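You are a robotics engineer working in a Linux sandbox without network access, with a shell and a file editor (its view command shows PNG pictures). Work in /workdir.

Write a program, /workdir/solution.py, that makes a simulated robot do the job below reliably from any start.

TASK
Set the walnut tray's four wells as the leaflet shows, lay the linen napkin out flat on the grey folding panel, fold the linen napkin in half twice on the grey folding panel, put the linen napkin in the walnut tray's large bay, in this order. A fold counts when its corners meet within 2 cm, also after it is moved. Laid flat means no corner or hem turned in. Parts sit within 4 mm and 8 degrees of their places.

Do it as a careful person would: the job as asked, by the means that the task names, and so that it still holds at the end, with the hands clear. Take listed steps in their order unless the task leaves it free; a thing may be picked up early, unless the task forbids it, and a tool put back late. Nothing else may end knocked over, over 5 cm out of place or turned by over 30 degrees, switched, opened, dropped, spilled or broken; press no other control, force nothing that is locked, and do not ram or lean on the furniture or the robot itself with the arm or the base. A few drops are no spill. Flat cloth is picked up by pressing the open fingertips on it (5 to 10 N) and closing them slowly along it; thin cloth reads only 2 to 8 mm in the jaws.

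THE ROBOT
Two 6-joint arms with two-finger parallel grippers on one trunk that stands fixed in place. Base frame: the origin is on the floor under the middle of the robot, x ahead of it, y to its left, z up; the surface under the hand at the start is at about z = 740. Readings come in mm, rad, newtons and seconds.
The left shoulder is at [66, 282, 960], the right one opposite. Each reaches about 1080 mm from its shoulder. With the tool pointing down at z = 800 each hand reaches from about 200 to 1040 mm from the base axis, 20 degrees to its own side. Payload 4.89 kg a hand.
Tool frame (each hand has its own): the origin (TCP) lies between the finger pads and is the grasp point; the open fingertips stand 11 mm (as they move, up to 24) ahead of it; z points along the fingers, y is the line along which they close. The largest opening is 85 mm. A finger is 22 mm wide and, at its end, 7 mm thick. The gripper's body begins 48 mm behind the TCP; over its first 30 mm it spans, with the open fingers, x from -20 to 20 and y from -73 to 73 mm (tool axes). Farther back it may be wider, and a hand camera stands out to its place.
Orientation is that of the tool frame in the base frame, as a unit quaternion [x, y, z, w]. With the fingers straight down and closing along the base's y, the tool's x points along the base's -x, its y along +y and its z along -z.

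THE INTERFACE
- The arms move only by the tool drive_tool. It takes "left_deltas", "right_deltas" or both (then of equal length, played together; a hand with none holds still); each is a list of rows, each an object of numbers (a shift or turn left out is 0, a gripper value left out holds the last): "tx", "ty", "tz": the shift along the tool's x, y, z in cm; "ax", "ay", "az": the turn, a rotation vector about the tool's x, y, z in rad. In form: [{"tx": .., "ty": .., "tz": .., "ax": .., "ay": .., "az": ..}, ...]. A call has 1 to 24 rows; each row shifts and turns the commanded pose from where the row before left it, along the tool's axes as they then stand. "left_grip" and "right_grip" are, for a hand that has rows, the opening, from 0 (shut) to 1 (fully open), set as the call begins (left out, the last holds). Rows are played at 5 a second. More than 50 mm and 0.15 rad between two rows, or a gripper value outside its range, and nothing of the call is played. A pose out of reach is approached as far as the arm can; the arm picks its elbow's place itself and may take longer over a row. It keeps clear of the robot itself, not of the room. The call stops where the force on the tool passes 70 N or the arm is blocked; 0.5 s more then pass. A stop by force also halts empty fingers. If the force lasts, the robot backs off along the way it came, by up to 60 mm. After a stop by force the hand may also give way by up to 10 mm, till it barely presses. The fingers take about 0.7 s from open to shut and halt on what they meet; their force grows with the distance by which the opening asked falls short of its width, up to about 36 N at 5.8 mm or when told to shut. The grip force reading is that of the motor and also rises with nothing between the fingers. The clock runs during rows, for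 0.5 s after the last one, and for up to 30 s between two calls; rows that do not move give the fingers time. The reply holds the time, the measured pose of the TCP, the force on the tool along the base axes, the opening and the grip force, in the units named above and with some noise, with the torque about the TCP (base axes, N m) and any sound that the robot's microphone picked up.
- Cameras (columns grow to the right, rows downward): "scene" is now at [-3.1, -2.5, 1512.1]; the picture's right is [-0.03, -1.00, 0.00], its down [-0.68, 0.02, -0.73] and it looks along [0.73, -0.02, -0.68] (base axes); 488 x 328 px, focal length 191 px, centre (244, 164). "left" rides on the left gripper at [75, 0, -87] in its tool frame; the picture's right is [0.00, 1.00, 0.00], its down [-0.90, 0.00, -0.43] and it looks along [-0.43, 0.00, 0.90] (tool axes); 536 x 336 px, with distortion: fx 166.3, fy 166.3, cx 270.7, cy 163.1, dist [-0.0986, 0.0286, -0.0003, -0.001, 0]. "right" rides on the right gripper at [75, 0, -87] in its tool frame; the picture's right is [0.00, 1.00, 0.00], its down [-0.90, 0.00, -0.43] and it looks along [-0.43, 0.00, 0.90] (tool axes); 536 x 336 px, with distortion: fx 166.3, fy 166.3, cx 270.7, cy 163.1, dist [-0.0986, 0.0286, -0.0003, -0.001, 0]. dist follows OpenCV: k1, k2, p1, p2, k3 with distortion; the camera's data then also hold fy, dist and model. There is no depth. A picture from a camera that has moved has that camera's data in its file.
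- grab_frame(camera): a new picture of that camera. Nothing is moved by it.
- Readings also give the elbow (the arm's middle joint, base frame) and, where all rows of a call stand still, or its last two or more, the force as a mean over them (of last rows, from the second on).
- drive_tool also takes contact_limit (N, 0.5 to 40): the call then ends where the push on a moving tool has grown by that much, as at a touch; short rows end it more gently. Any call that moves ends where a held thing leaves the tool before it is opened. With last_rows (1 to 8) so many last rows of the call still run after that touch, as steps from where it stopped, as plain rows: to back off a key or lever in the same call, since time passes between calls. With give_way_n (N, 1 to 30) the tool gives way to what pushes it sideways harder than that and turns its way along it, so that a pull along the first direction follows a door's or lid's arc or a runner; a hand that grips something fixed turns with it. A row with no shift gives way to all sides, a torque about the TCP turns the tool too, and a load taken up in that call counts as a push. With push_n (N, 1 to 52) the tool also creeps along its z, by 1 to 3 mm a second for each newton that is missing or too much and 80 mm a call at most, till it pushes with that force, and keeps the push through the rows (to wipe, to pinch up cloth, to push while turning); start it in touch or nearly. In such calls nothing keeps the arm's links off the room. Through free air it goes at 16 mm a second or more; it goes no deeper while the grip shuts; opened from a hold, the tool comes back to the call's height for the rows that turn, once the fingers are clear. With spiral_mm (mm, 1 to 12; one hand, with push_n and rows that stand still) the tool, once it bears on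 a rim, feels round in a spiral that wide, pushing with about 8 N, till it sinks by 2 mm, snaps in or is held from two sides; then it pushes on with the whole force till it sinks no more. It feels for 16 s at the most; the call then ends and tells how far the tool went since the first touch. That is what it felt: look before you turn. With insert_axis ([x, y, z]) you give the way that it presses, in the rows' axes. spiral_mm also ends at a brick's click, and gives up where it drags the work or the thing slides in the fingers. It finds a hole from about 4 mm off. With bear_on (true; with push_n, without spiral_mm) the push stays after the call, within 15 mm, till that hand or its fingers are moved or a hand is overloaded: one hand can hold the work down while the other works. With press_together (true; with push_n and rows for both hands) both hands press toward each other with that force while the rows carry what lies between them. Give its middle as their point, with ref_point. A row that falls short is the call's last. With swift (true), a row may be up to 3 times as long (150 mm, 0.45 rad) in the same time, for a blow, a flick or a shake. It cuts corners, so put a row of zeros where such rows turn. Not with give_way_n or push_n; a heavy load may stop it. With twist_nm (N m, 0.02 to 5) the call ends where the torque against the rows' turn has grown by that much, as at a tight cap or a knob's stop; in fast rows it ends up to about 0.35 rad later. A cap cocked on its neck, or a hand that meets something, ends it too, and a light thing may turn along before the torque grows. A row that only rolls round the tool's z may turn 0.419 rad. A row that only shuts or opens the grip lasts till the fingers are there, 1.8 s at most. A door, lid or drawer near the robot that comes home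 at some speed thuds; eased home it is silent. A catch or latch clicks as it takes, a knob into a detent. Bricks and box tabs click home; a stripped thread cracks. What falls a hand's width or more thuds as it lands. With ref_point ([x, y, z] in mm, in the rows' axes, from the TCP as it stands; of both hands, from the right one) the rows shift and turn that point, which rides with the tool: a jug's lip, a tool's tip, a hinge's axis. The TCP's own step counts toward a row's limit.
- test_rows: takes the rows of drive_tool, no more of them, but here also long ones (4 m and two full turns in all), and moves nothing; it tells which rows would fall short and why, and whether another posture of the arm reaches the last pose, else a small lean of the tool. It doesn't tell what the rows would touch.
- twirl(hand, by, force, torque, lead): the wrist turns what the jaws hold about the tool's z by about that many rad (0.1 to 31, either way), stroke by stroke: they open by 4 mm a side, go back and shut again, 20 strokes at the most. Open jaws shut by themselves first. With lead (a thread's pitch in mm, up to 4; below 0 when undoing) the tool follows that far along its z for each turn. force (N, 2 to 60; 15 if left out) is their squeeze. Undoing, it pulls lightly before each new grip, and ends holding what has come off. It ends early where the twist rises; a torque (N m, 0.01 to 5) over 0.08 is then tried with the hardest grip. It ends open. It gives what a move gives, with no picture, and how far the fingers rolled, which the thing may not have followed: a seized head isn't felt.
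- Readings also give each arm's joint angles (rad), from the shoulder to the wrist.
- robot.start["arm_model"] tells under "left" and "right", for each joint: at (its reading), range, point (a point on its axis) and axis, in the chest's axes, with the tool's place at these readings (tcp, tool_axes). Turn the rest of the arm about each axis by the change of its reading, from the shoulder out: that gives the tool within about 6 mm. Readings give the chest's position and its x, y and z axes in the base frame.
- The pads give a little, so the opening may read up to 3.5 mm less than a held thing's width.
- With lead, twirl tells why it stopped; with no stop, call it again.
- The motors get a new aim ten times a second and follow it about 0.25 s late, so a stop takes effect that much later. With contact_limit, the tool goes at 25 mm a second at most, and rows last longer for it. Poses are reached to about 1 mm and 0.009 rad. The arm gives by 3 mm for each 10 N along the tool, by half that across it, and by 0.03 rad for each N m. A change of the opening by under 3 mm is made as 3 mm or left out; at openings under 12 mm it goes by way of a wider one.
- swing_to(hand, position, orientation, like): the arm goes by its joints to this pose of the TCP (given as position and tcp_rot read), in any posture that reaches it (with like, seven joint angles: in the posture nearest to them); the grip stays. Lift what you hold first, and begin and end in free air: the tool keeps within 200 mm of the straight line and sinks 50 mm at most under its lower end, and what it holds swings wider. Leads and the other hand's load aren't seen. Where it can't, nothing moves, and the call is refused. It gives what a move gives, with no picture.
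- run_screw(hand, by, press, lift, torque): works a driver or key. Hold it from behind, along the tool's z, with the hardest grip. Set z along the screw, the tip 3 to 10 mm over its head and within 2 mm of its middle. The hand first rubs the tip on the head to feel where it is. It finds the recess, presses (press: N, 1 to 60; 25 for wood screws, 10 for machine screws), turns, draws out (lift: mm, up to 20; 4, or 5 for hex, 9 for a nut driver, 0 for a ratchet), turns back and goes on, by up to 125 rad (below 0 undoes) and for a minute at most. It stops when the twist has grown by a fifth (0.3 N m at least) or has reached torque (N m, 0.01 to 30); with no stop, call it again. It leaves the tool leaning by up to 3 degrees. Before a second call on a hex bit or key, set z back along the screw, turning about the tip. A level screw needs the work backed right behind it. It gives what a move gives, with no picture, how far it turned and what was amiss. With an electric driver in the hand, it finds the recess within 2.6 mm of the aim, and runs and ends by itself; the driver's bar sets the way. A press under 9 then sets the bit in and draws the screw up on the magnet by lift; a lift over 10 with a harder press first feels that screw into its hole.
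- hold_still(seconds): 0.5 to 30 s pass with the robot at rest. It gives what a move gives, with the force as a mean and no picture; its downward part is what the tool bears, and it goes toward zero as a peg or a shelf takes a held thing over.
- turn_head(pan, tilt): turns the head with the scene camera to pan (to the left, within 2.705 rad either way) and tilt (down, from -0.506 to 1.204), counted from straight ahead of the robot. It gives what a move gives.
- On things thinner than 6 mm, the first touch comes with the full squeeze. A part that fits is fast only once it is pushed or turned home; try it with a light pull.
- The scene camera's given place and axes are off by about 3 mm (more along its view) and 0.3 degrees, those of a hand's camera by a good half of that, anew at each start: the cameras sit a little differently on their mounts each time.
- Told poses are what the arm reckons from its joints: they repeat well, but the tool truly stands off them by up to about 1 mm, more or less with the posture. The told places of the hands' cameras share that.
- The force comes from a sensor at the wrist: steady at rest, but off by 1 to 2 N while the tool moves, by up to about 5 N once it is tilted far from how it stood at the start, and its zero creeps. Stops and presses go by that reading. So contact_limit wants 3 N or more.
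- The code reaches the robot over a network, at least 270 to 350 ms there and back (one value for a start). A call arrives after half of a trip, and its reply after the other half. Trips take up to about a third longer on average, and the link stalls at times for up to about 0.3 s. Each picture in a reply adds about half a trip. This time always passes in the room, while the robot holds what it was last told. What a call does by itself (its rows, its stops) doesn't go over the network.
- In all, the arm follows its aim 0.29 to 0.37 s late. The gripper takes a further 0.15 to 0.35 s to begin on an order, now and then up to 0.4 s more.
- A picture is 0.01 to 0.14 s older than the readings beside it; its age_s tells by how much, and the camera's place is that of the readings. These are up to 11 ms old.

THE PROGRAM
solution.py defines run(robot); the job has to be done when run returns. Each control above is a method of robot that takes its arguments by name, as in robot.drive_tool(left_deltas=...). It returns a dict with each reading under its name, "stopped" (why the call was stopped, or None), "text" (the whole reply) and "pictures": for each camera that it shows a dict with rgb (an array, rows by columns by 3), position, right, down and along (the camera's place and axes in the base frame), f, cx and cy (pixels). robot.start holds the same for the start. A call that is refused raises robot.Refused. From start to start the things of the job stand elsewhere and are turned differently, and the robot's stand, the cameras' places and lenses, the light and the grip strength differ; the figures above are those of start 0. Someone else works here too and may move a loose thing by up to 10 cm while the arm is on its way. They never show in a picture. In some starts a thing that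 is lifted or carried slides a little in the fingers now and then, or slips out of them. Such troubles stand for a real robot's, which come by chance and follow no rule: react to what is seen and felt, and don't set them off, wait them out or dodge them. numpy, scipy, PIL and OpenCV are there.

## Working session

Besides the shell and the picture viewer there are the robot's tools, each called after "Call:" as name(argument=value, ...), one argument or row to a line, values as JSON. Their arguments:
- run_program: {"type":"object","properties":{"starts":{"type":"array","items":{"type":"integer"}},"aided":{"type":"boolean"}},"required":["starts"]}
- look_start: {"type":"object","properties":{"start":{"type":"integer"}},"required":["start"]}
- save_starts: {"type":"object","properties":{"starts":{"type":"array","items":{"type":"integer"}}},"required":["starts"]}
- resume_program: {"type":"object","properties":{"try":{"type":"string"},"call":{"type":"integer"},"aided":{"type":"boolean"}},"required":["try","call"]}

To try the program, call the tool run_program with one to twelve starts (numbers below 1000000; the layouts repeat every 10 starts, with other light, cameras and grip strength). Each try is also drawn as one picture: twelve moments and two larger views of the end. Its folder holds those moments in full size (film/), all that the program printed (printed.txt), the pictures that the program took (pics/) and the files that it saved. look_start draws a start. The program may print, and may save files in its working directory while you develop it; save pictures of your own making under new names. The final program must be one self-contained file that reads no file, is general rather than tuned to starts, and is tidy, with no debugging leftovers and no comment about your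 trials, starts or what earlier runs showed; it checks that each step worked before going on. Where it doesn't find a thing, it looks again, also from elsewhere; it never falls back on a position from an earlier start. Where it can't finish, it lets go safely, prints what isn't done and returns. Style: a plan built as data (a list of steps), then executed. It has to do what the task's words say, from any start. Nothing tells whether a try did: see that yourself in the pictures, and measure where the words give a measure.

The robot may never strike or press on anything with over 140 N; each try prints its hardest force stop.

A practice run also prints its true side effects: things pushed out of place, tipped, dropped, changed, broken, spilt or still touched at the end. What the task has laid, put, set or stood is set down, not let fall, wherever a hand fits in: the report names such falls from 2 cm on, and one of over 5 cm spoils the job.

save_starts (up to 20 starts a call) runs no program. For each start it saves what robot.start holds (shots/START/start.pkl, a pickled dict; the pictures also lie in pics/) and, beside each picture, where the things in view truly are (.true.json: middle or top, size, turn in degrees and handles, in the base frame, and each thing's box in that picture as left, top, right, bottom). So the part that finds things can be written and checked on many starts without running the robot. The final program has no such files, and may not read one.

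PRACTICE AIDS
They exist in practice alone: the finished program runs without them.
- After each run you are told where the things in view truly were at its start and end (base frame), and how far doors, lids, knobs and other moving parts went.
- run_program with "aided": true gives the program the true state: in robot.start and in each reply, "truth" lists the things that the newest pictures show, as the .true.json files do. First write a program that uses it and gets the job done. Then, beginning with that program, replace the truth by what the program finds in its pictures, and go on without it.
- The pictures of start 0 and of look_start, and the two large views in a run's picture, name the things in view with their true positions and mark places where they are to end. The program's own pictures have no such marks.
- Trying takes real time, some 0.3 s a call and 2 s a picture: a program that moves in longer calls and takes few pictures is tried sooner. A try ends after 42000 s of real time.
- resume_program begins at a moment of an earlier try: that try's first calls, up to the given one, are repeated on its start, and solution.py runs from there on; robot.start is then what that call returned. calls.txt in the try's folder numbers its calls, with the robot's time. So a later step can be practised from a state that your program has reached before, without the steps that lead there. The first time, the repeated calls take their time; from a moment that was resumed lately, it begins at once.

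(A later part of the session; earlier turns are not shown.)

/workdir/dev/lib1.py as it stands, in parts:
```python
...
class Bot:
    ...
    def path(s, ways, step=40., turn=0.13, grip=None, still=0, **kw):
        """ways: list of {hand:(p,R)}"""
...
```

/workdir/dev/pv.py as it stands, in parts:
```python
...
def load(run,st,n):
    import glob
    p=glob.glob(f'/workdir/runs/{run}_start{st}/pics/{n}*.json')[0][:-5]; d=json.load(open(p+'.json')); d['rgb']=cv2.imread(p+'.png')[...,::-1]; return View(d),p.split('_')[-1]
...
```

View /workdir/tmp/a.png

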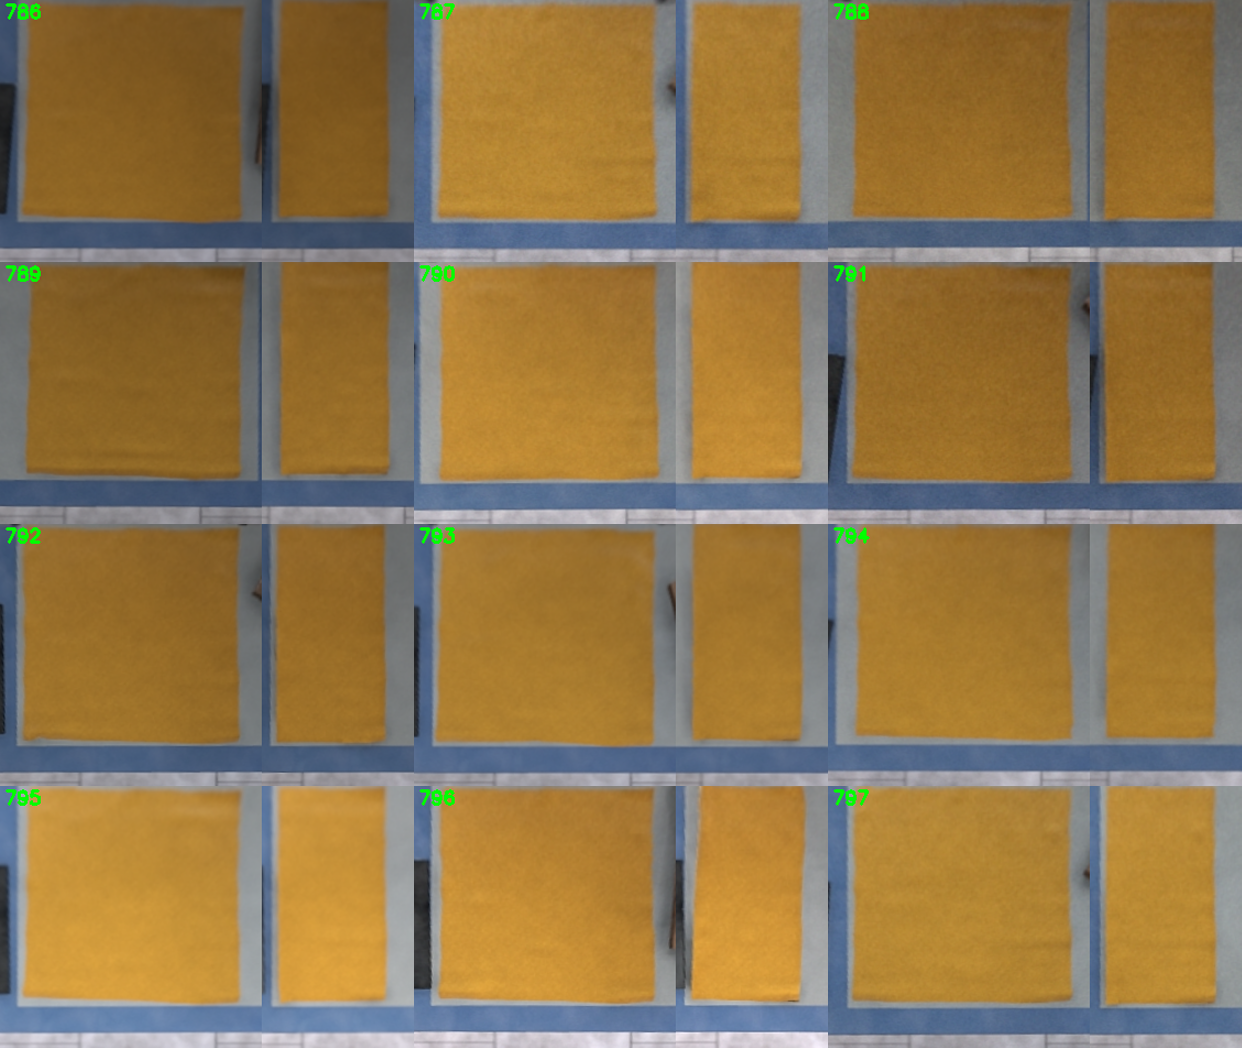

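Call:
run_program(
  starts=[701,781,784,798,799,800,801,802,803,804,805,806],
)

```text
start 701: the program ran to its end; ended at 665 s after 336 calls; force stops 0; side effects: none; picture: runs/064_start701/film.png
truly, at the start (base frame, mm): walnut tray middle [846.0, -443.0, 748.0], turned -48.0 degrees; espresso tumbler middle [787.0, 299.0, 768.0], turned -165.0 degrees; mousse glass middle [602.0, 34.0, 769.0], turned 90.0 degrees; fluted cake middle [635.0, 100.0, 765.0], turned -130.0 degrees; pistachio macaron middle [720.0, 43.0, 756.0], turned -65.0 degrees; raspberry macaron middle [702.0, 174.0, 756.0], turned -157.0 degrees; linen napkin middle [991.0, 209.0, 748.0], its own corners [[961.0, 67.0, 741.0], [845.0, 124.0, 742.0], [969.0, 378.0, 741.0], [1105.0, 307.0, 741.0]], 48% lying open; grey folding panel top [830.0, -200.0, 740.0], turned 0.0 degrees; walnut tray's large bay top [874.0, -417.0, 747.0], turned -48.0 degrees; slate platter middle [718.0, 116.0, 742.0], turned -94.0 degrees
truly, at the end (base frame, mm): walnut tray middle [848.0, -446.0, 748.0], turned -47.0 degrees; espresso tumbler middle [699.0, -459.0, 775.0], turned -164.0 degrees; mousse glass middle [742.0, -507.0, 773.0], turned 92.0 degrees; fluted cake middle [784.0, -552.0, 767.0], turned -128.0 degrees; pistachio macaron middle [827.0, -596.0, 758.0], turned -65.0 degrees; raspberry macaron middle [827.0, -597.0, 781.0], turned -156.0 degrees; linen napkin middle [878.0, -421.0, 750.0], its own corners [[880.0, -525.0, 755.0], [875.0, -522.0, 755.0], [876.0, -522.0, 756.0], [881.0, -528.0, 751.0]], 26% lying open; grey folding panel top [830.0, -200.0, 740.0], turned 0.0 degrees; walnut tray's large bay top [876.0, -420.0, 747.0], turned -47.0 degrees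; slate platter middle [727.0, 124.0, 742.0], turned -98.0 degrees
All steps are done.

start 781: the program ran to its end; ended at 673 s after 353 calls; force stops 0; side effects: none; picture: runs/064_start781/film.png
truly, at the start (base frame, mm): walnut tray middle [846.0, -443.0, 748.0], turned -48.0 degrees; espresso tumbler middle [787.0, 299.0, 768.0], turned -165.0 degrees; mousse glass middle [602.0, 34.0, 769.0], turned 90.0 degrees; fluted cake middle [635.0, 100.0, 765.0], turned -130.0 degrees; pistachio macaron middle [720.0, 43.0, 756.0], turned -65.0 degrees; raspberry macaron middle [702.0, 174.0, 756.0], turned -157.0 degrees; linen napkin middle [991.0, 209.0, 748.0], its own corners [[961.0, 67.0, 741.0], [845.0, 124.0, 742.0], [969.0, 378.0, 741.0], [1105.0, 307.0, 741.0]], 48% lying open; grey folding panel top [830.0, -200.0, 740.0], turned 0.0 degrees; walnut tray's large bay top [874.0, -417.0, 747.0], turned -48.0 degrees; slate platter middle [718.0, 116.0, 742.0], turned -94.0 degrees
truly, at the end (base frame, mm): walnut tray middle [846.0, -445.0, 748.0], turned -47.0 degrees; espresso tumbler middle [696.0, -456.0, 775.0], turned -153.0 degrees; mousse glass middle [740.0, -503.0, 773.0], turned 94.0 degrees; fluted cake middle [783.0, -549.0, 767.0], turned -129.0 degrees; pistachio macaron middle [825.0, -594.0, 758.0], turned -64.0 degrees; raspberry macaron middle [824.0, -594.0, 781.0], turned -156.0 degrees; linen napkin middle [880.0, -418.0, 750.0], its own corners [[877.0, -526.0, 755.0], [876.0, -520.0, 755.0], [874.0, -517.0, 754.0], [882.0, -525.0, 749.0]], 26% lying open; grey folding panel top [830.0, -200.0, 740.0], turned 0.0 degrees; walnut tray's large bay top [874.0, -419.0, 747.0], turned -47.0 degrees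; slate platter middle [728.0, 124.0, 742.0], turned -99.0 degrees
All steps are done.

start 784: the program ran to its end; ended at 680 s after 372 calls; force stops 0; side effects: none; picture: runs/064_start784/film.png
truly, at the start (base frame, mm): walnut tray middle [831.0, -428.0, 748.0], turned 103.0 degrees; espresso tumbler middle [789.0, 310.0, 773.0], turned 23.0 degrees; mousse glass middle [645.0, 137.0, 771.0], turned 39.0 degrees; fluted cake middle [797.0, 220.0, 765.0], turned 148.0 degrees; pistachio macaron middle [643.0, 223.0, 756.0], turned 111.0 degrees; raspberry macaron middle [724.0, 409.0, 751.0], turned 125.0 degrees; linen napkin middle [983.0, 324.0, 749.0], its own corners [[999.0, 182.0, 741.0], [868.0, 201.0, 742.0], [905.0, 474.0, 741.0], [1053.0, 450.0, 741.0]], 48% lying open; grey folding panel top [830.0, -100.0, 740.0], turned 0.0 degrees; walnut tray's large bay top [794.0, -437.0, 747.0], turned 103.0 degrees; slate platter middle [716.0, 220.0, 742.0], turned -95.0 degrees
truly, at the end (base frame, mm): walnut tray middle [831.0, -428.0, 748.0], turned 103.0 degrees; espresso tumbler middle [967.0, -494.0, 775.0], turned 24.0 degrees; mousse glass middle [952.0, -430.0, 773.0], turned 39.0 degrees; fluted cake middle [940.0, -370.0, 767.0], turned 146.0 degrees; pistachio macaron middle [925.0, -313.0, 758.0], turned 111.0 degrees; raspberry macaron middle [925.0, -310.0, 781.0], turned 125.0 degrees; linen napkin middle [781.0, -441.0, 750.0], its own corners [[724.0, -532.0, 753.0], [727.0, -530.0, 756.0], [727.0, -525.0, 754.0], [730.0, -533.0, 749.0]], 26% lying open; grey folding panel top [830.0, -100.0, 740.0], turned 0.0 degrees; walnut tray's large bay top [794.0, -437.0, 747.0], turned 103.0 degrees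; slate platter middle [725.0, 229.0, 742.0], turned -100.0 degrees
All steps are done.

start 798: the program ran to its end; ended at 795 s after 431 calls; force stops 0; side effects: none; picture: runs/064_start798/film.png
truly, at the start (base frame, mm): walnut tray middle [816.0, -458.0, 748.0], turned 109.0 degrees; espresso tumbler middle [789.0, 337.0, 773.0], turned -90.0 degrees; mousse glass middle [599.0, 54.0, 766.0], turned 38.0 degrees; fluted cake middle [695.0, 462.0, 760.0], turned 17.0 degrees; pistachio macaron middle [692.0, 348.0, 756.0], turned -86.0 degrees; raspberry macaron middle [627.0, 279.0, 755.0], turned 132.0 degrees; linen napkin middle [982.0, 348.0, 749.0], its own corners [[939.0, 210.0, 741.0], [831.0, 276.0, 741.0], [968.0, 517.0, 741.0], [1094.0, 436.0, 741.0]], 48% lying open; grey folding panel top [830.0, -50.0, 740.0], turned 0.0 degrees; walnut tray's large bay top [780.0, -470.0, 747.0], turned 109.0 degrees; slate platter middle [730.0, 272.0, 742.0], turned -90.0 degrees
truly, at the end (base frame, mm): walnut tray middle [816.0, -458.0, 748.0], turned 109.0 degrees; espresso tumbler middle [958.0, -508.0, 775.0], turned -77.0 degrees; mousse glass middle [937.0, -448.0, 773.0], turned 38.0 degrees; fluted cake middle [917.0, -389.0, 767.0], turned 16.0 degrees; pistachio macaron middle [898.0, -331.0, 758.0], turned -86.0 degrees; raspberry macaron middle [898.0, -332.0, 781.0], turned 134.0 degrees; linen napkin middle [767.0, -478.0, 750.0], its own corners [[723.0, -577.0, 752.0], [721.0, -569.0, 755.0], [720.0, -569.0, 755.0], [728.0, -577.0, 750.0]], 26% lying open; grey folding panel top [830.0, -50.0, 740.0], turned 0.0 degrees; walnut tray's large bay top [780.0, -470.0, 747.0], turned 109.0 degrees; slate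 platter middle [743.0, 271.0, 742.0], turned -90.0 degrees
All steps are done.

start 799: the program ran to its end; ended at 725 s after 386 calls; force stops 0; side effects: none; picture: runs/064_start799/film.png
truly, at the start (base frame, mm): walnut tray middle [842.0, -484.0, 748.0], turned 113.0 degrees; espresso tumbler middle [660.0, 376.0, 772.0], turned 55.0 degrees; mousse glass middle [790.0, 420.0, 766.0], turned -88.0 degrees; fluted cake middle [619.0, 277.0, 764.0], turned -73.0 degrees; pistachio macaron middle [748.0, 249.0, 756.0], turned -48.0 degrees; raspberry macaron middle [638.0, 191.0, 756.0], turned 59.0 degrees; linen napkin middle [1016.0, 359.0, 750.0], its own corners [[1024.0, 215.0, 741.0], [899.0, 247.0, 741.0], [954.0, 509.0, 768.0], [1092.0, 484.0, 741.0]], 43% lying open; grey folding panel top [830.0, -50.0, 740.0], turned 0.0 degrees; walnut tray's large bay top [807.0, -499.0, 747.0], turned 113.0 degrees; slate platter middle [728.0, 264.0, 742.0], turned -92.0 degrees
truly, at the end (base frame, mm): walnut tray middle [842.0, -484.0, 748.0], turned 113.0 degrees; espresso tumbler middle [986.0, -525.0, 775.0], turned 51.0 degrees; mousse glass middle [961.0, -466.0, 773.0], turned -88.0 degrees; fluted cake middle [938.0, -408.0, 767.0], turned -74.0 degrees; pistachio macaron middle [914.0, -352.0, 758.0], turned -49.0 degrees; raspberry macaron middle [915.0, -352.0, 781.0], turned 59.0 degrees; linen napkin middle [797.0, -506.0, 750.0], its own corners [[755.0, -606.0, 756.0], [757.0, -602.0, 755.0], [757.0, -600.0, 756.0], [759.0, -604.0, 749.0]], 26% lying open; grey folding panel top [830.0, -50.0, 740.0], turned 0.0 degrees; walnut tray's large bay top [807.0, -499.0, 747.0], turned 113.0 degrees; slate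 platter middle [740.0, 273.0, 742.0], turned -98.0 degrees
All steps are done.

start 800: the program ran to its end; ended at 839 s after 445 calls; force stops 0; side effects: none; picture: runs/064_start800/film.png
truly, at the start (base frame, mm): walnut tray middle [814.0, -429.0, 748.0], turned 92.0 degrees; espresso tumbler middle [742.0, 311.0, 773.0], turned -92.0 degrees; mousse glass middle [641.0, 291.0, 771.0], turned -137.0 degrees; fluted cake middle [738.0, 148.0, 765.0], turned -48.0 degrees; pistachio macaron middle [805.0, 165.0, 756.0], turned -179.0 degrees; raspberry macaron middle [764.0, 431.0, 751.0], turned -95.0 degrees; linen napkin middle [1008.0, 349.0, 749.0], its own corners [[986.0, 214.0, 741.0], [872.0, 244.0, 742.0], [1000.0, 499.0, 777.0], [1082.0, 463.0, 741.0]], 45% lying open; grey folding panel top [830.0, -100.0, 740.0], turned 0.0 degrees; walnut tray's large bay top [776.0, -431.0, 747.0], turned 92.0 degrees; slate platter middle [730.0, 215.0, 742.0], turned -90.0 degrees
truly, at the end (base frame, mm): walnut tray middle [814.0, -429.0, 748.0], turned 92.0 degrees; espresso tumbler middle [936.0, -519.0, 775.0], turned -91.0 degrees; mousse glass middle [933.0, -454.0, 773.0], turned -143.0 degrees; fluted cake middle [931.0, -393.0, 767.0], turned -49.0 degrees; pistachio macaron middle [929.0, -333.0, 758.0], turned -178.0 degrees; raspberry macaron middle [928.0, -332.0, 781.0], turned -107.0 degrees; linen napkin middle [763.0, -433.0, 750.0], its own corners [[690.0, -513.0, 751.0], [692.0, -509.0, 755.0], [689.0, -502.0, 753.0], [694.0, -516.0, 749.0]], 26% lying open; grey folding panel top [830.0, -100.0, 740.0], turned 0.0 degrees; walnut tray's large bay top [776.0, -431.0, 747.0], turned 92.0 degrees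; slate platter middle [746.0, 214.0, 742.0], turned -90.0 degrees
All steps are done.

start 801: the program ran to its end; ended at 700 s after 370 calls; force stops 0; side effects: none; picture: runs/064_start801/film.png
truly, at the start (base frame, mm): walnut tray middle [846.0, -443.0, 748.0], turned -48.0 degrees; espresso tumbler middle [787.0, 299.0, 768.0], turned -165.0 degrees; mousse glass middle [602.0, 34.0, 769.0], turned 90.0 degrees; fluted cake middle [635.0, 100.0, 765.0], turned -130.0 degrees; pistachio macaron middle [720.0, 43.0, 756.0], turned -65.0 degrees; raspberry macaron middle [702.0, 174.0, 756.0], turned -157.0 degrees; linen napkin middle [991.0, 209.0, 748.0], its own corners [[961.0, 67.0, 741.0], [845.0, 124.0, 742.0], [969.0, 378.0, 741.0], [1105.0, 307.0, 741.0]], 48% lying open; grey folding panel top [830.0, -200.0, 740.0], turned 0.0 degrees; walnut tray's large bay top [874.0, -417.0, 747.0], turned -48.0 degrees; slate platter middle [718.0, 116.0, 742.0], turned -94.0 degrees
truly, at the end (base frame, mm): walnut tray middle [846.0, -443.0, 748.0], turned -48.0 degrees; espresso tumbler middle [695.0, -453.0, 775.0], turned -168.0 degrees; mousse glass middle [739.0, -502.0, 773.0], turned 92.0 degrees; fluted cake middle [781.0, -547.0, 767.0], turned -129.0 degrees; pistachio macaron middle [822.0, -591.0, 758.0], turned -64.0 degrees; raspberry macaron middle [822.0, -592.0, 781.0], turned -157.0 degrees; linen napkin middle [877.0, -418.0, 750.0], its own corners [[871.0, -525.0, 757.0], [869.0, -518.0, 754.0], [868.0, -518.0, 755.0], [878.0, -526.0, 751.0]], 26% lying open; grey folding panel top [830.0, -200.0, 740.0], turned 0.0 degrees; walnut tray's large bay top [874.0, -417.0, 747.0], turned -48.0 degrees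; slate platter middle [728.0, 125.0, 742.0], turned -99.0 degrees
All steps are done.

start 802: the program ran to its end; ended at 764 s after 399 calls; force stops 0; side effects: none; picture: runs/064_start802/film.png
truly, at the start (base frame, mm): walnut tray middle [864.0, -445.0, 748.0], turned 147.0 degrees; espresso tumbler middle [759.0, 170.0, 773.0], turned -72.0 degrees; mousse glass middle [687.0, 55.0, 771.0], turned -111.0 degrees; fluted cake middle [657.0, 146.0, 765.0], turned 28.0 degrees; pistachio macaron middle [782.0, 32.0, 756.0], turned -172.0 degrees; raspberry macaron middle [762.0, 287.0, 751.0], turned -29.0 degrees; linen napkin middle [960.0, 204.0, 749.0], its own corners [[986.0, 64.0, 741.0], [855.0, 73.0, 743.0], [875.0, 351.0, 741.0], [1062.0, 333.0, 741.0]], 47% lying open; grey folding panel top [830.0, -200.0, 740.0], turned 0.0 degrees; walnut tray's large bay top [844.0, -476.0, 747.0], turned 147.0 degrees; slate platter middle [717.0, 128.0, 742.0], turned -89.0 degrees
truly, at the end (base frame, mm): walnut tray middle [866.0, -444.0, 748.0], turned 146.0 degrees; espresso tumbler middle [1010.0, -400.0, 775.0], turned -79.0 degrees; mousse glass middle [957.0, -363.0, 773.0], turned -105.0 degrees; fluted cake middle [907.0, -329.0, 767.0], turned 27.0 degrees; pistachio macaron middle [856.0, -293.0, 758.0], turned -172.0 degrees; raspberry macaron middle [856.0, -294.0, 781.0], turned -30.0 degrees; linen napkin middle [836.0, -489.0, 750.0], its own corners [[855.0, -594.0, 753.0], [856.0, -588.0, 756.0], [851.0, -584.0, 756.0], [863.0, -595.0, 748.0]], 27% lying open; grey folding panel top [830.0, -200.0, 740.0], turned 0.0 degrees; walnut tray's large bay top [845.0, -476.0, 747.0], turned 146.0 degrees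; slate platter middle [733.0, 129.0, 742.0], turned -90.0 degrees
All steps are done.

start 803: the program ran to its end; ended at 816 s after 449 calls; force stops 0; side effects: none; picture: runs/064_start803/film.png
truly, at the start (base frame, mm): walnut tray middle [772.0, -373.0, 748.0], turned -165.0 degrees; espresso tumbler middle [630.0, 159.0, 773.0], turned -65.0 degrees; mousse glass middle [868.0, 385.0, 766.0], turned -80.0 degrees; fluted cake middle [795.0, 299.0, 765.0], turned -19.0 degrees; pistachio macaron middle [800.0, 197.0, 756.0], turned 2.0 degrees; raspberry macaron middle [770.0, 423.0, 751.0], turned -126.0 degrees; linen napkin middle [999.0, 253.0, 750.0], its own corners [[973.0, 112.0, 741.0], [855.0, 163.0, 742.0], [1002.0, 404.0, 778.0], [1095.0, 357.0, 741.0]], 44% lying open; grey folding panel top [830.0, -100.0, 740.0], turned 0.0 degrees; walnut tray's large bay top [782.0, -410.0, 747.0], turned -165.0 degrees; slate platter middle [715.0, 230.0, 742.0], turned -90.0 degrees
truly, at the end (base frame, mm): walnut tray middle [773.0, -413.0, 748.0], turned -165.0 degrees; espresso tumbler middle [833.0, -275.0, 775.0], turned -64.0 degrees; mousse glass middle [770.0, -292.0, 773.0], turned -79.0 degrees; fluted cake middle [709.0, -308.0, 767.0], turned -19.0 degrees; pistachio macaron middle [649.0, -325.0, 758.0], turned 4.0 degrees; raspberry macaron middle [651.0, -325.0, 781.0], turned -125.0 degrees; linen napkin middle [784.0, -463.0, 750.0], its own corners [[728.0, -557.0, 753.0], [732.0, -550.0, 754.0], [732.0, -548.0, 755.0], [735.0, -558.0, 749.0]], 26% lying open; grey folding panel top [830.0, -100.0, 740.0], turned 0.0 degrees; walnut tray's large bay top [783.0, -450.0, 747.0], turned -165.0 degrees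; slate platter middle [733.0, 230.0, 742.0], turned -90.0 degrees
All steps are done.

start 804: the program ran to its end; ended at 738 s after 393 calls; force stops 0; side effects: none; picture: runs/064_start804/film.png
truly, at the start (base frame, mm): walnut tray middle [831.0, -428.0, 748.0], turned 103.0 degrees; espresso tumbler middle [789.0, 310.0, 773.0], turned 23.0 degrees; mousse glass middle [645.0, 137.0, 771.0], turned 39.0 degrees; fluted cake middle [797.0, 220.0, 765.0], turned 148.0 degrees; pistachio macaron middle [643.0, 223.0, 756.0], turned 111.0 degrees; raspberry macaron middle [724.0, 409.0, 751.0], turned 125.0 degrees; linen napkin middle [983.0, 324.0, 749.0], its own corners [[999.0, 182.0, 741.0], [868.0, 201.0, 742.0], [905.0, 474.0, 741.0], [1053.0, 450.0, 741.0]], 48% lying open; grey folding panel top [830.0, -100.0, 740.0], turned 0.0 degrees; walnut tray's large bay top [794.0, -437.0, 747.0], turned 103.0 degrees; slate platter middle [716.0, 220.0, 742.0], turned -95.0 degrees
truly, at the end (base frame, mm): walnut tray middle [831.0, -428.0, 748.0], turned 103.0 degrees; espresso tumbler middle [966.0, -494.0, 775.0], turned 26.0 degrees; mousse glass middle [952.0, -432.0, 773.0], turned 42.0 degrees; fluted cake middle [940.0, -371.0, 767.0], turned 147.0 degrees; pistachio macaron middle [925.0, -312.0, 758.0], turned 111.0 degrees; raspberry macaron middle [925.0, -311.0, 781.0], turned 124.0 degrees; linen napkin middle [781.0, -441.0, 750.0], its own corners [[726.0, -534.0, 755.0], [726.0, -529.0, 756.0], [725.0, -526.0, 755.0], [731.0, -535.0, 749.0]], 26% lying open; grey folding panel top [830.0, -100.0, 740.0], turned 0.0 degrees; walnut tray's large bay top [794.0, -437.0, 747.0], turned 103.0 degrees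; slate platter middle [724.0, 228.0, 742.0], turned -99.0 degrees
All steps are done.

start 805: the program ran to its end; ended at 792 s after 416 calls; force stops 0; side effects: none; picture: runs/064_start805/film.png
truly, at the start (base frame, mm): walnut tray middle [811.0, -616.0, 748.0], turned 164.0 degrees; espresso tumbler middle [720.0, 334.0, 768.0], turned 173.0 degrees; mousse glass middle [609.0, -87.0, 766.0], turned 150.0 degrees; fluted cake middle [707.0, 234.0, 764.0], turned -36.0 degrees; pistachio macaron middle [858.0, 271.0, 751.0], turned -173.0 degrees; raspberry macaron middle [648.0, 72.0, 756.0], turned 34.0 degrees; linen napkin middle [978.0, 216.0, 748.0], its own corners [[1019.0, 77.0, 741.0], [892.0, 69.0, 742.0], [875.0, 354.0, 741.0], [1034.0, 354.0, 741.0]], 49% lying open; grey folding panel top [830.0, -200.0, 740.0], turned 0.0 degrees; walnut tray's large bay top [800.0, -653.0, 747.0], turned 164.0 degrees; slate platter middle [717.0, 121.0, 742.0], turned -89.0 degrees
truly, at the end (base frame, mm): walnut tray middle [811.0, -616.0, 748.0], turned 164.0 degrees; espresso tumbler middle [933.0, -529.0, 775.0], turned 167.0 degrees; mousse glass middle [870.0, -510.0, 773.0], turned 151.0 degrees; fluted cake middle [813.0, -493.0, 767.0], turned -72.0 degrees; pistachio macaron middle [754.0, -477.0, 758.0], turned -174.0 degrees; raspberry macaron middle [753.0, -478.0, 781.0], turned 34.0 degrees; linen napkin middle [796.0, -660.0, 750.0], its own corners [[702.0, -713.0, 755.0], [705.0, -707.0, 754.0], [706.0, -705.0, 754.0], [707.0, -719.0, 750.0]], 26% lying open; grey folding panel top [830.0, -200.0, 740.0], turned 0.0 degrees; walnut tray's large bay top [800.0, -653.0, 747.0], turned 164.0 degrees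; slate platter middle [733.0, 121.0, 742.0], turned -90.0 degrees
All steps are done.

start 806: the program ran to its end; ended at 747 s after 405 calls; force stops 0; side effects: none; picture: runs/064_start806/film.png
truly, at the start (base frame, mm): walnut tray middle [848.0, -434.0, 748.0], turned -95.0 degrees; espresso tumbler middle [689.0, 170.0, 773.0], turned -63.0 degrees; mousse glass middle [649.0, 73.0, 771.0], turned -56.0 degrees; fluted cake middle [645.0, 261.0, 760.0], turned 33.0 degrees; pistachio macaron middle [768.0, 23.0, 756.0], turned 18.0 degrees; raspberry macaron middle [715.0, 279.0, 751.0], turned 82.0 degrees; linen napkin middle [1011.0, 180.0, 751.0], its own corners [[1025.0, 38.0, 741.0], [896.0, 54.0, 742.0], [937.0, 335.0, 741.0], [1088.0, 306.0, 742.0]], 47% lying open; grey folding panel top [830.0, -200.0, 740.0], turned 0.0 degrees; walnut tray's large bay top [886.0, -438.0, 747.0], turned -95.0 degrees; slate platter middle [723.0, 110.0, 742.0], turned -89.0 degrees
truly, at the end (base frame, mm): walnut tray middle [780.0, -390.0, 748.0], turned -95.0 degrees; espresso tumbler middle [671.0, -288.0, 775.0], turned -62.0 degrees; mousse glass middle [666.0, -351.0, 773.0], turned -56.0 degrees; fluted cake middle [660.0, -413.0, 767.0], turned 34.0 degrees; pistachio macaron middle [655.0, -472.0, 758.0], turned 18.0 degrees; raspberry macaron middle [655.0, -473.0, 781.0], turned 81.0 degrees; linen napkin middle [821.0, -398.0, 750.0], its own corners [[737.0, -468.0, 752.0], [743.0, -464.0, 755.0], [744.0, -461.0, 755.0], [741.0, -469.0, 749.0]], 26% lying open; grey folding panel top [830.0, -200.0, 740.0], turned 0.0 degrees; walnut tray's large bay top [818.0, -393.0, 747.0], turned -95.0 degrees; slate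 platter middle [732.0, 119.0, 742.0], turned -93.0 degrees
All steps are done.
```

```bash
cd /workdir && cat > dev/t84.py <<'E'
import sys,glob,json,runpy,numpy as np,cv2
sys.path.insert(0,'dev'); from mont import mont
G=runpy.run_path('solution.py'); calls={int(l.split()[0]):l.split()[1] for l in open('runs/064_start806/calls.txt') if l[0].isdigit()}
for j in sorted(glob.glob('runs/064_start806/pics/*_right.json')):
    c=json.load(open(j))
    if c['position'][2]>1100:
        c['rgb']=cv2.imread(j[:-5]+'.png')[...,::-1]; t=G['find_tray'](G['View'](c)); n=int(j.split('/')[-1][:3])
        print(n,calls.get(n),np.round(c['position']),t and np.round(t))
E
python3 dev/t84.py; ls runs/064_start806/pics/*.png | head -16 | xargs -n1 basename | tr '\n' ' '
```

```text
0 None [ 554. -385. 1140.] [ 847. -437.  -95.]
6 7.6 [ 750. -440. 1135.] [ 846. -436.  -95.]
8 11.6 [ 749. -441. 1135.] [ 846. -436.  -95.]
20 32.6 [ 748. -440. 1137.] [ 780. -394.  -95.]
35 63.6 [ 749. -439. 1135.] [ 783. -478.  -95.]
333 592.4 [ 697. -156. 1110.] [ 783. -477.  -95.]
343 618.0 [ 698. -157. 1110.] [ 783. -476.  -95.]
356 651.4 [ 697. -156. 1110.] [ 783. -478.  -95.]
371 681.1 [ 697.  -88. 1111.] [ 784. -476.  -95.]
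427 None [ 783. -422. 1133.] [ 782. -476.  -95.]
444 None [ 749. -438. 1135.] [ 781. -392.   85.]
000_left.png 000_right.png 000_scene.png 003_left.png 006_right.png 008_right.png 011_right.png 014_right.png 017_right.png 020_right.png 023_right.png 025_right.png 035_right.png 037_right.png 041_right.png 044_right.png 
```

View /workdir/runs/064_start806/film.png

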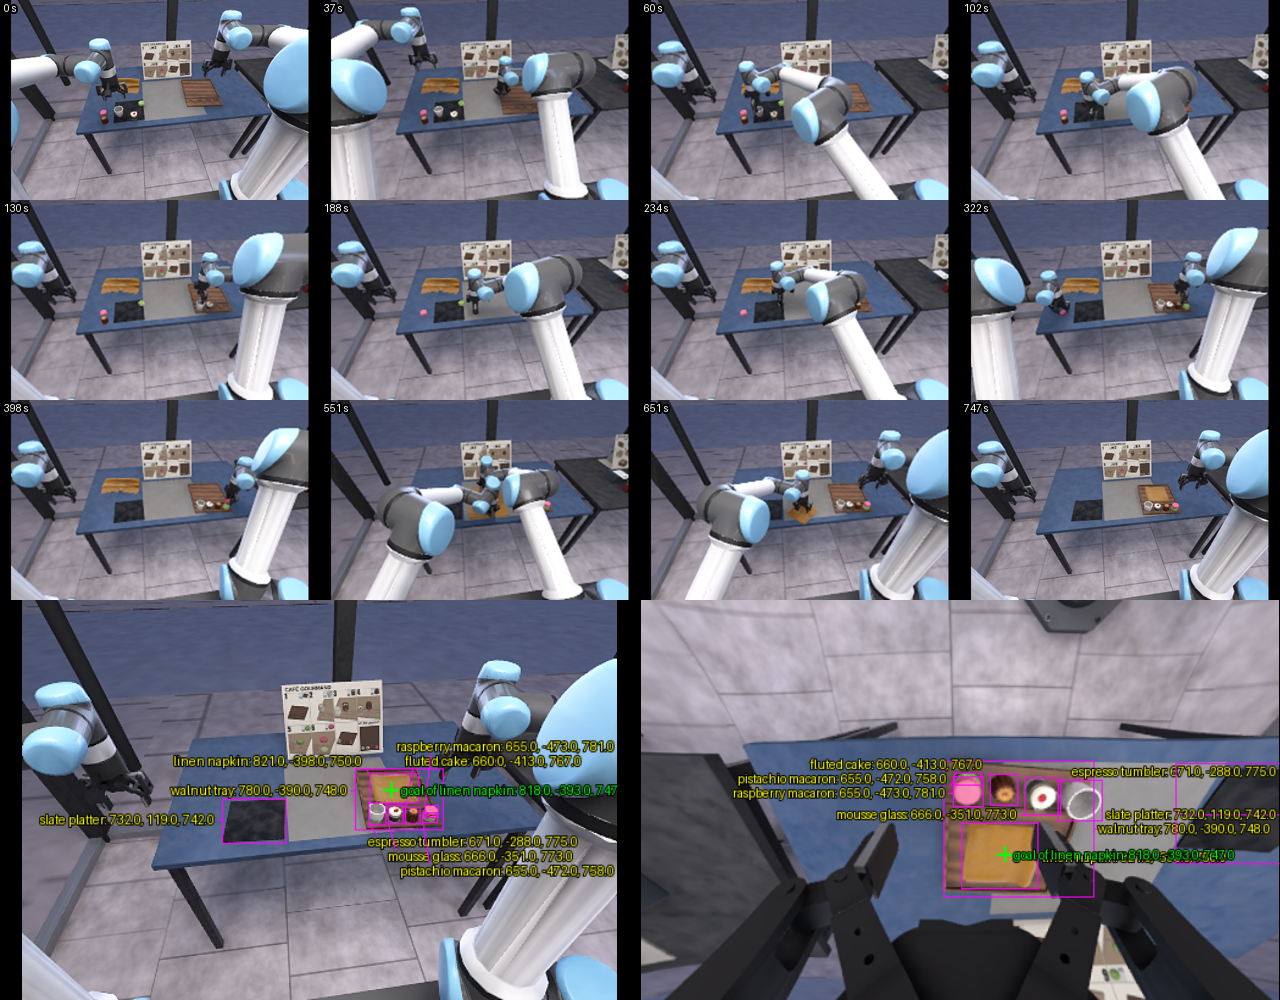

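```bash
cd /workdir && sed -n 215,372p src/b_see.py; cmp solution.py tmp/pure.py && echo same; grep -n -i -E "truth|open\(|pickle|imwrite|start [0-9]|trial|debug|TODO" solution.py; python3 -m pyflakes solution.py 2>&1 | head
```

```text
        total = 0.0
        for well in wells:
            radii = self.WELL_RADII[well] + np.array([-width, width])
            rim = Colours(sample(view, point(circle(self.place(self.WELLS[well]), radii), self.BOARD)))
            step = np.clip(np.log(rim.light[1] / rim.light[0]), -0.08, 0.15)
            total += np.mean(step * rim.seen.all(axis=0) * (rim.warmth.min(axis=0) > 0.15))
        return total / 4.0

    def fitted(self, view, wells=()):
        """This place adjusted to the picture, by the outline and the given empty wells."""
        def misfit(p):
            return -Tray(*p).outline_fit(view) - 2.0 * Tray(*p).wells_fit(view, wells)
        rough = self
        for width in (8.0, 3.0):
            rough = best_near(lambda p: -Tray(*p).outline_fit(view, width), rough, (width, width, width / 3))
        return Tray(*min((best_near(misfit, start, (1.0, 1.0, 0.4)) for start in (self, rough)), key=misfit))

    def followed(self, view):
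        """Where the tray is now, if it has been shifted by a hand's breadth or less."""
        likeliest = sorted(self.shifts(120.0, 10.0), key=lambda tray: -tray.outline_fit(view, 8.0))[:4]
        return max((tray.fitted(view) for tray in likeliest), key=lambda tray: tray.outline_fit(view, 3.0))


def find_tray(view, like=None):
    """The tray's place in a picture that shows it whole, or None. With like, the turn nearest to that one."""
    chart = Chart(view, *WORKTOP, Tray.BOARD, 3.0)
    wood = chart.largest(chart.wood, 18.0)
    if not wood.any():
        return None
    centre, size, turn = cv2.minAreaRect(chart.xy[wood].astype(np.float32))
    if not 0.6 < np.prod(size) / np.prod(2 * Tray.HALF) < 1.3:
        return None
    trays = [Tray(*centre, wrapped(turn + quarter)) for quarter in (0, 90, 180, 270)]
    if like is not None:
        return min(trays, key=lambda tray: abs(wrapped(tray.turn - like.turn))).followed(view)

    def likeness(tray):
        wells = max(nearby.wells_fit(view, width=2.0) for nearby in tray.shifts(4.0, 2.0))
        return tray.outline_fit(view, 3.0) + 4.0 * wells
    return max((tray.fitted(view) for tray in trays), key=likeness)


PANEL_SIZE = 420.0


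def find_panel(views):
    """The near right and far left corners of the grey panel, or None."""
    votes = 0.0
    for view in views:
        chart = Chart(view, WORKTOP[0], (1160.0, WORKTOP[1][1]), TABLE, 2.0)
        grey = chart.largest(chart.neutral & (chart.light > 1.15 * np.median(chart.light[chart.table]))
                             & (chart.xy[..., 0] > chart.xy[chart.largest(chart.table, 10.0)][:, 0].min() + 20.0), 40.0)
        votes = votes + grey - chart.table.astype(np.float32)
    size = int(PANEL_SIZE / chart.cell)
    score = cv2.matchTemplate(votes.astype(np.float32), np.ones((size, size), np.float32), cv2.TM_CCORR)
    best = np.unravel_index(np.argmax(score), score.shape)
    return (chart.xy[best], chart.xy[best] + PANEL_SIZE) if score[best] > 0.4 * size * size else None


def find_slate(view, panel):
    """The outline of the slate, which lies to the left of the panel, or None."""
    (near, _), (_, left) = panel
    chart = Chart(view, (near - 25.0, left + 4.0), (near + 290.0, left + 340.0), SLATE, 3.0)
    slate = chart.largest(chart.seen & ~chart.table & ~chart.linen, 75.0)
    return cv2.convexHull(chart.xy[slate].astype(np.float32)) if slate.any() else None


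def mount_error(shots, tray):
    """How far the hand's camera sits off its told place (tool axes), from (picture, pose) shots of the empty tray."""
    def misfit(p):
        views = [View(picture, pose.axes @ p[3:]) for picture, pose in shots]
        return -sum(Tray(*p[:3]).outline_fit(view) + 2.0 * Tray(*p[:3]).wells_fit(view) for view in views)
    singles = [tray.fitted(View(picture), range(4)) for picture, _ in shots]
    wells = np.concatenate([single.place(Tray.WELLS.mean(axis=0)) for single in singles])
    terms = np.vstack([np.hstack([np.eye(2), -pose.axes[:2, :2]]) for _, pose in shots])
    solved = np.linalg.lstsq(terms, wells, rcond=None)[0]
    turned = Tray(0.0, 0.0, singles[0].turn)
    found = [*(solved[:2] - turned.place(Tray.WELLS.mean(axis=0))), turned.turn, *solved[2:], 0.0]
    for _ in range(2):
        found = best_near(misfit, found, (0.7, 0.7, 0.3, 0.7, 0.7, 1.0))
    return found[3:]


def find_edge(view):
    """The x of the table's near edge in a picture from over the table, or None."""
    y = view.origin[1]
    chart = Chart(view, (WORKTOP[0][0], y - 200.0), (view.origin[0] + 60.0, y + 200.0), TABLE, 0.5)
    columns = np.flatnonzero(chart.table.sum(axis=0) > 20.0 / chart.cell)
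    firsts = np.argmax(ndimage.binary_opening(chart.table, np.ones((12, 1)))[:, columns], axis=0)
    if len(columns) < 100 or np.median(firsts) < 12:
        return None
    rows = slice(int(np.median(firsts)) - 12, int(np.median(firsts)) + 13)
    if not chart.seen[rows, columns].mean() > 0.8:
        return None
    profile = np.median(chart.glow[rows, columns], axis=1)
    floor_share = np.clip((profile - profile[-1]) / (profile[0] - profile[-1]), 0.0, 1.0)
    return chart.xy[rows.start, 0, 0] + chart.cell * (floor_share.sum() - 0.5)


NAPKIN = 312.0
Corner = namedtuple("Corner", "tip inward")


class Cloth:
    """The napkin as seen from above. Tips and corners count far right, near right, near left, far left.

    The tips are its outermost points, the corners the points where its straight sides would meet.
    """

    def __init__(self, chart, patch, about):
        self.area = chart.area(patch)
        self.outline = chart.xy[patch & ~ndimage.binary_erosion(patch)]
        turn = about + (cv2.minAreaRect(self.outline.astype(np.float32))[2] - about + 45.0) % 90.0 - 45.0
        self.tips = np.array([self.extreme(turn + angle) for angle in (-45.0, -135.0, 135.0, 45.0)])
        sides = [self._side(a, b) for a, b in zip(self.tips, np.roll(self.tips, -1, axis=0))]
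        self.corners = np.array([p + u * ((q - p) @ across(v)) / (u @ across(v))
                                 for (p, u), (q, v) in zip(sides[-1:] + sides, sides)])
        self.middle = self.corners.mean(axis=0)

    def extreme(self, angle):
        return self.outline[np.argsort(self.outline @ toward(angle))[-3:]].mean(axis=0)

    def _side(self, a, b):
        """A point on the side between two tips, and its direction."""
        along = unit(b - a)
        share, off = (self.outline - a) @ along / gap(a, b), (self.outline - a) @ across(along)
        points = self.outline[(share > 0.1) & (share < 0.9) & (abs(off) < 18.0)]
        if len(points) < 5:
            return a, along
        line = cv2.fitLine(points.astype(np.float32), cv2.DIST_HUBER, 0, 0.01, 0.01).ravel().astype(float)
        return line[2:], line[:2]

    def near_corners(self):
        """The right and the left end of the near hem, also of a rumpled napkin."""
        return [Corner(tip, unit(self.outline[np.linalg.norm(self.outline - tip, axis=1) < 32.0].mean(axis=0) - tip))
                for tip in (self.extreme(-145.0), self.extreme(140.0))]

    def sides(self):
        """The lengths of the right, near, left and far side, from tip to tip."""
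        return np.linalg.norm(self.tips - np.roll(self.tips, -1, axis=0), axis=1)

    def bluntness(self):
        """How far each tip lies from where its corner should be."""
        return np.linalg.norm(self.tips - self.corners, axis=1)

    def skew(self):
        """By how much the diagonal from the far right tip is longer than the other."""
        return gap(self.tips[0], self.tips[2]) - gap(self.tips[1], self.tips[3])


def find_cloth(view, low, high, z=TABLE + 3.0, about=0.0):
    """The napkin, or its part between the corners low and high of a box, or None."""
    chart = Chart(view, low, high, z, 1.0)
    core = chart.largest(chart.linen, 9.0)
    if chart.area(core) < 3000.0:
        return None
    glowing = chart.glow > 0.47 * np.median(chart.glow[core])
    return Cloth(chart, chart.largest(glowing & ndimage.binary_dilation(core, iterations=6), 3.0), about)
same
python3.13: No module named pyflakes
```

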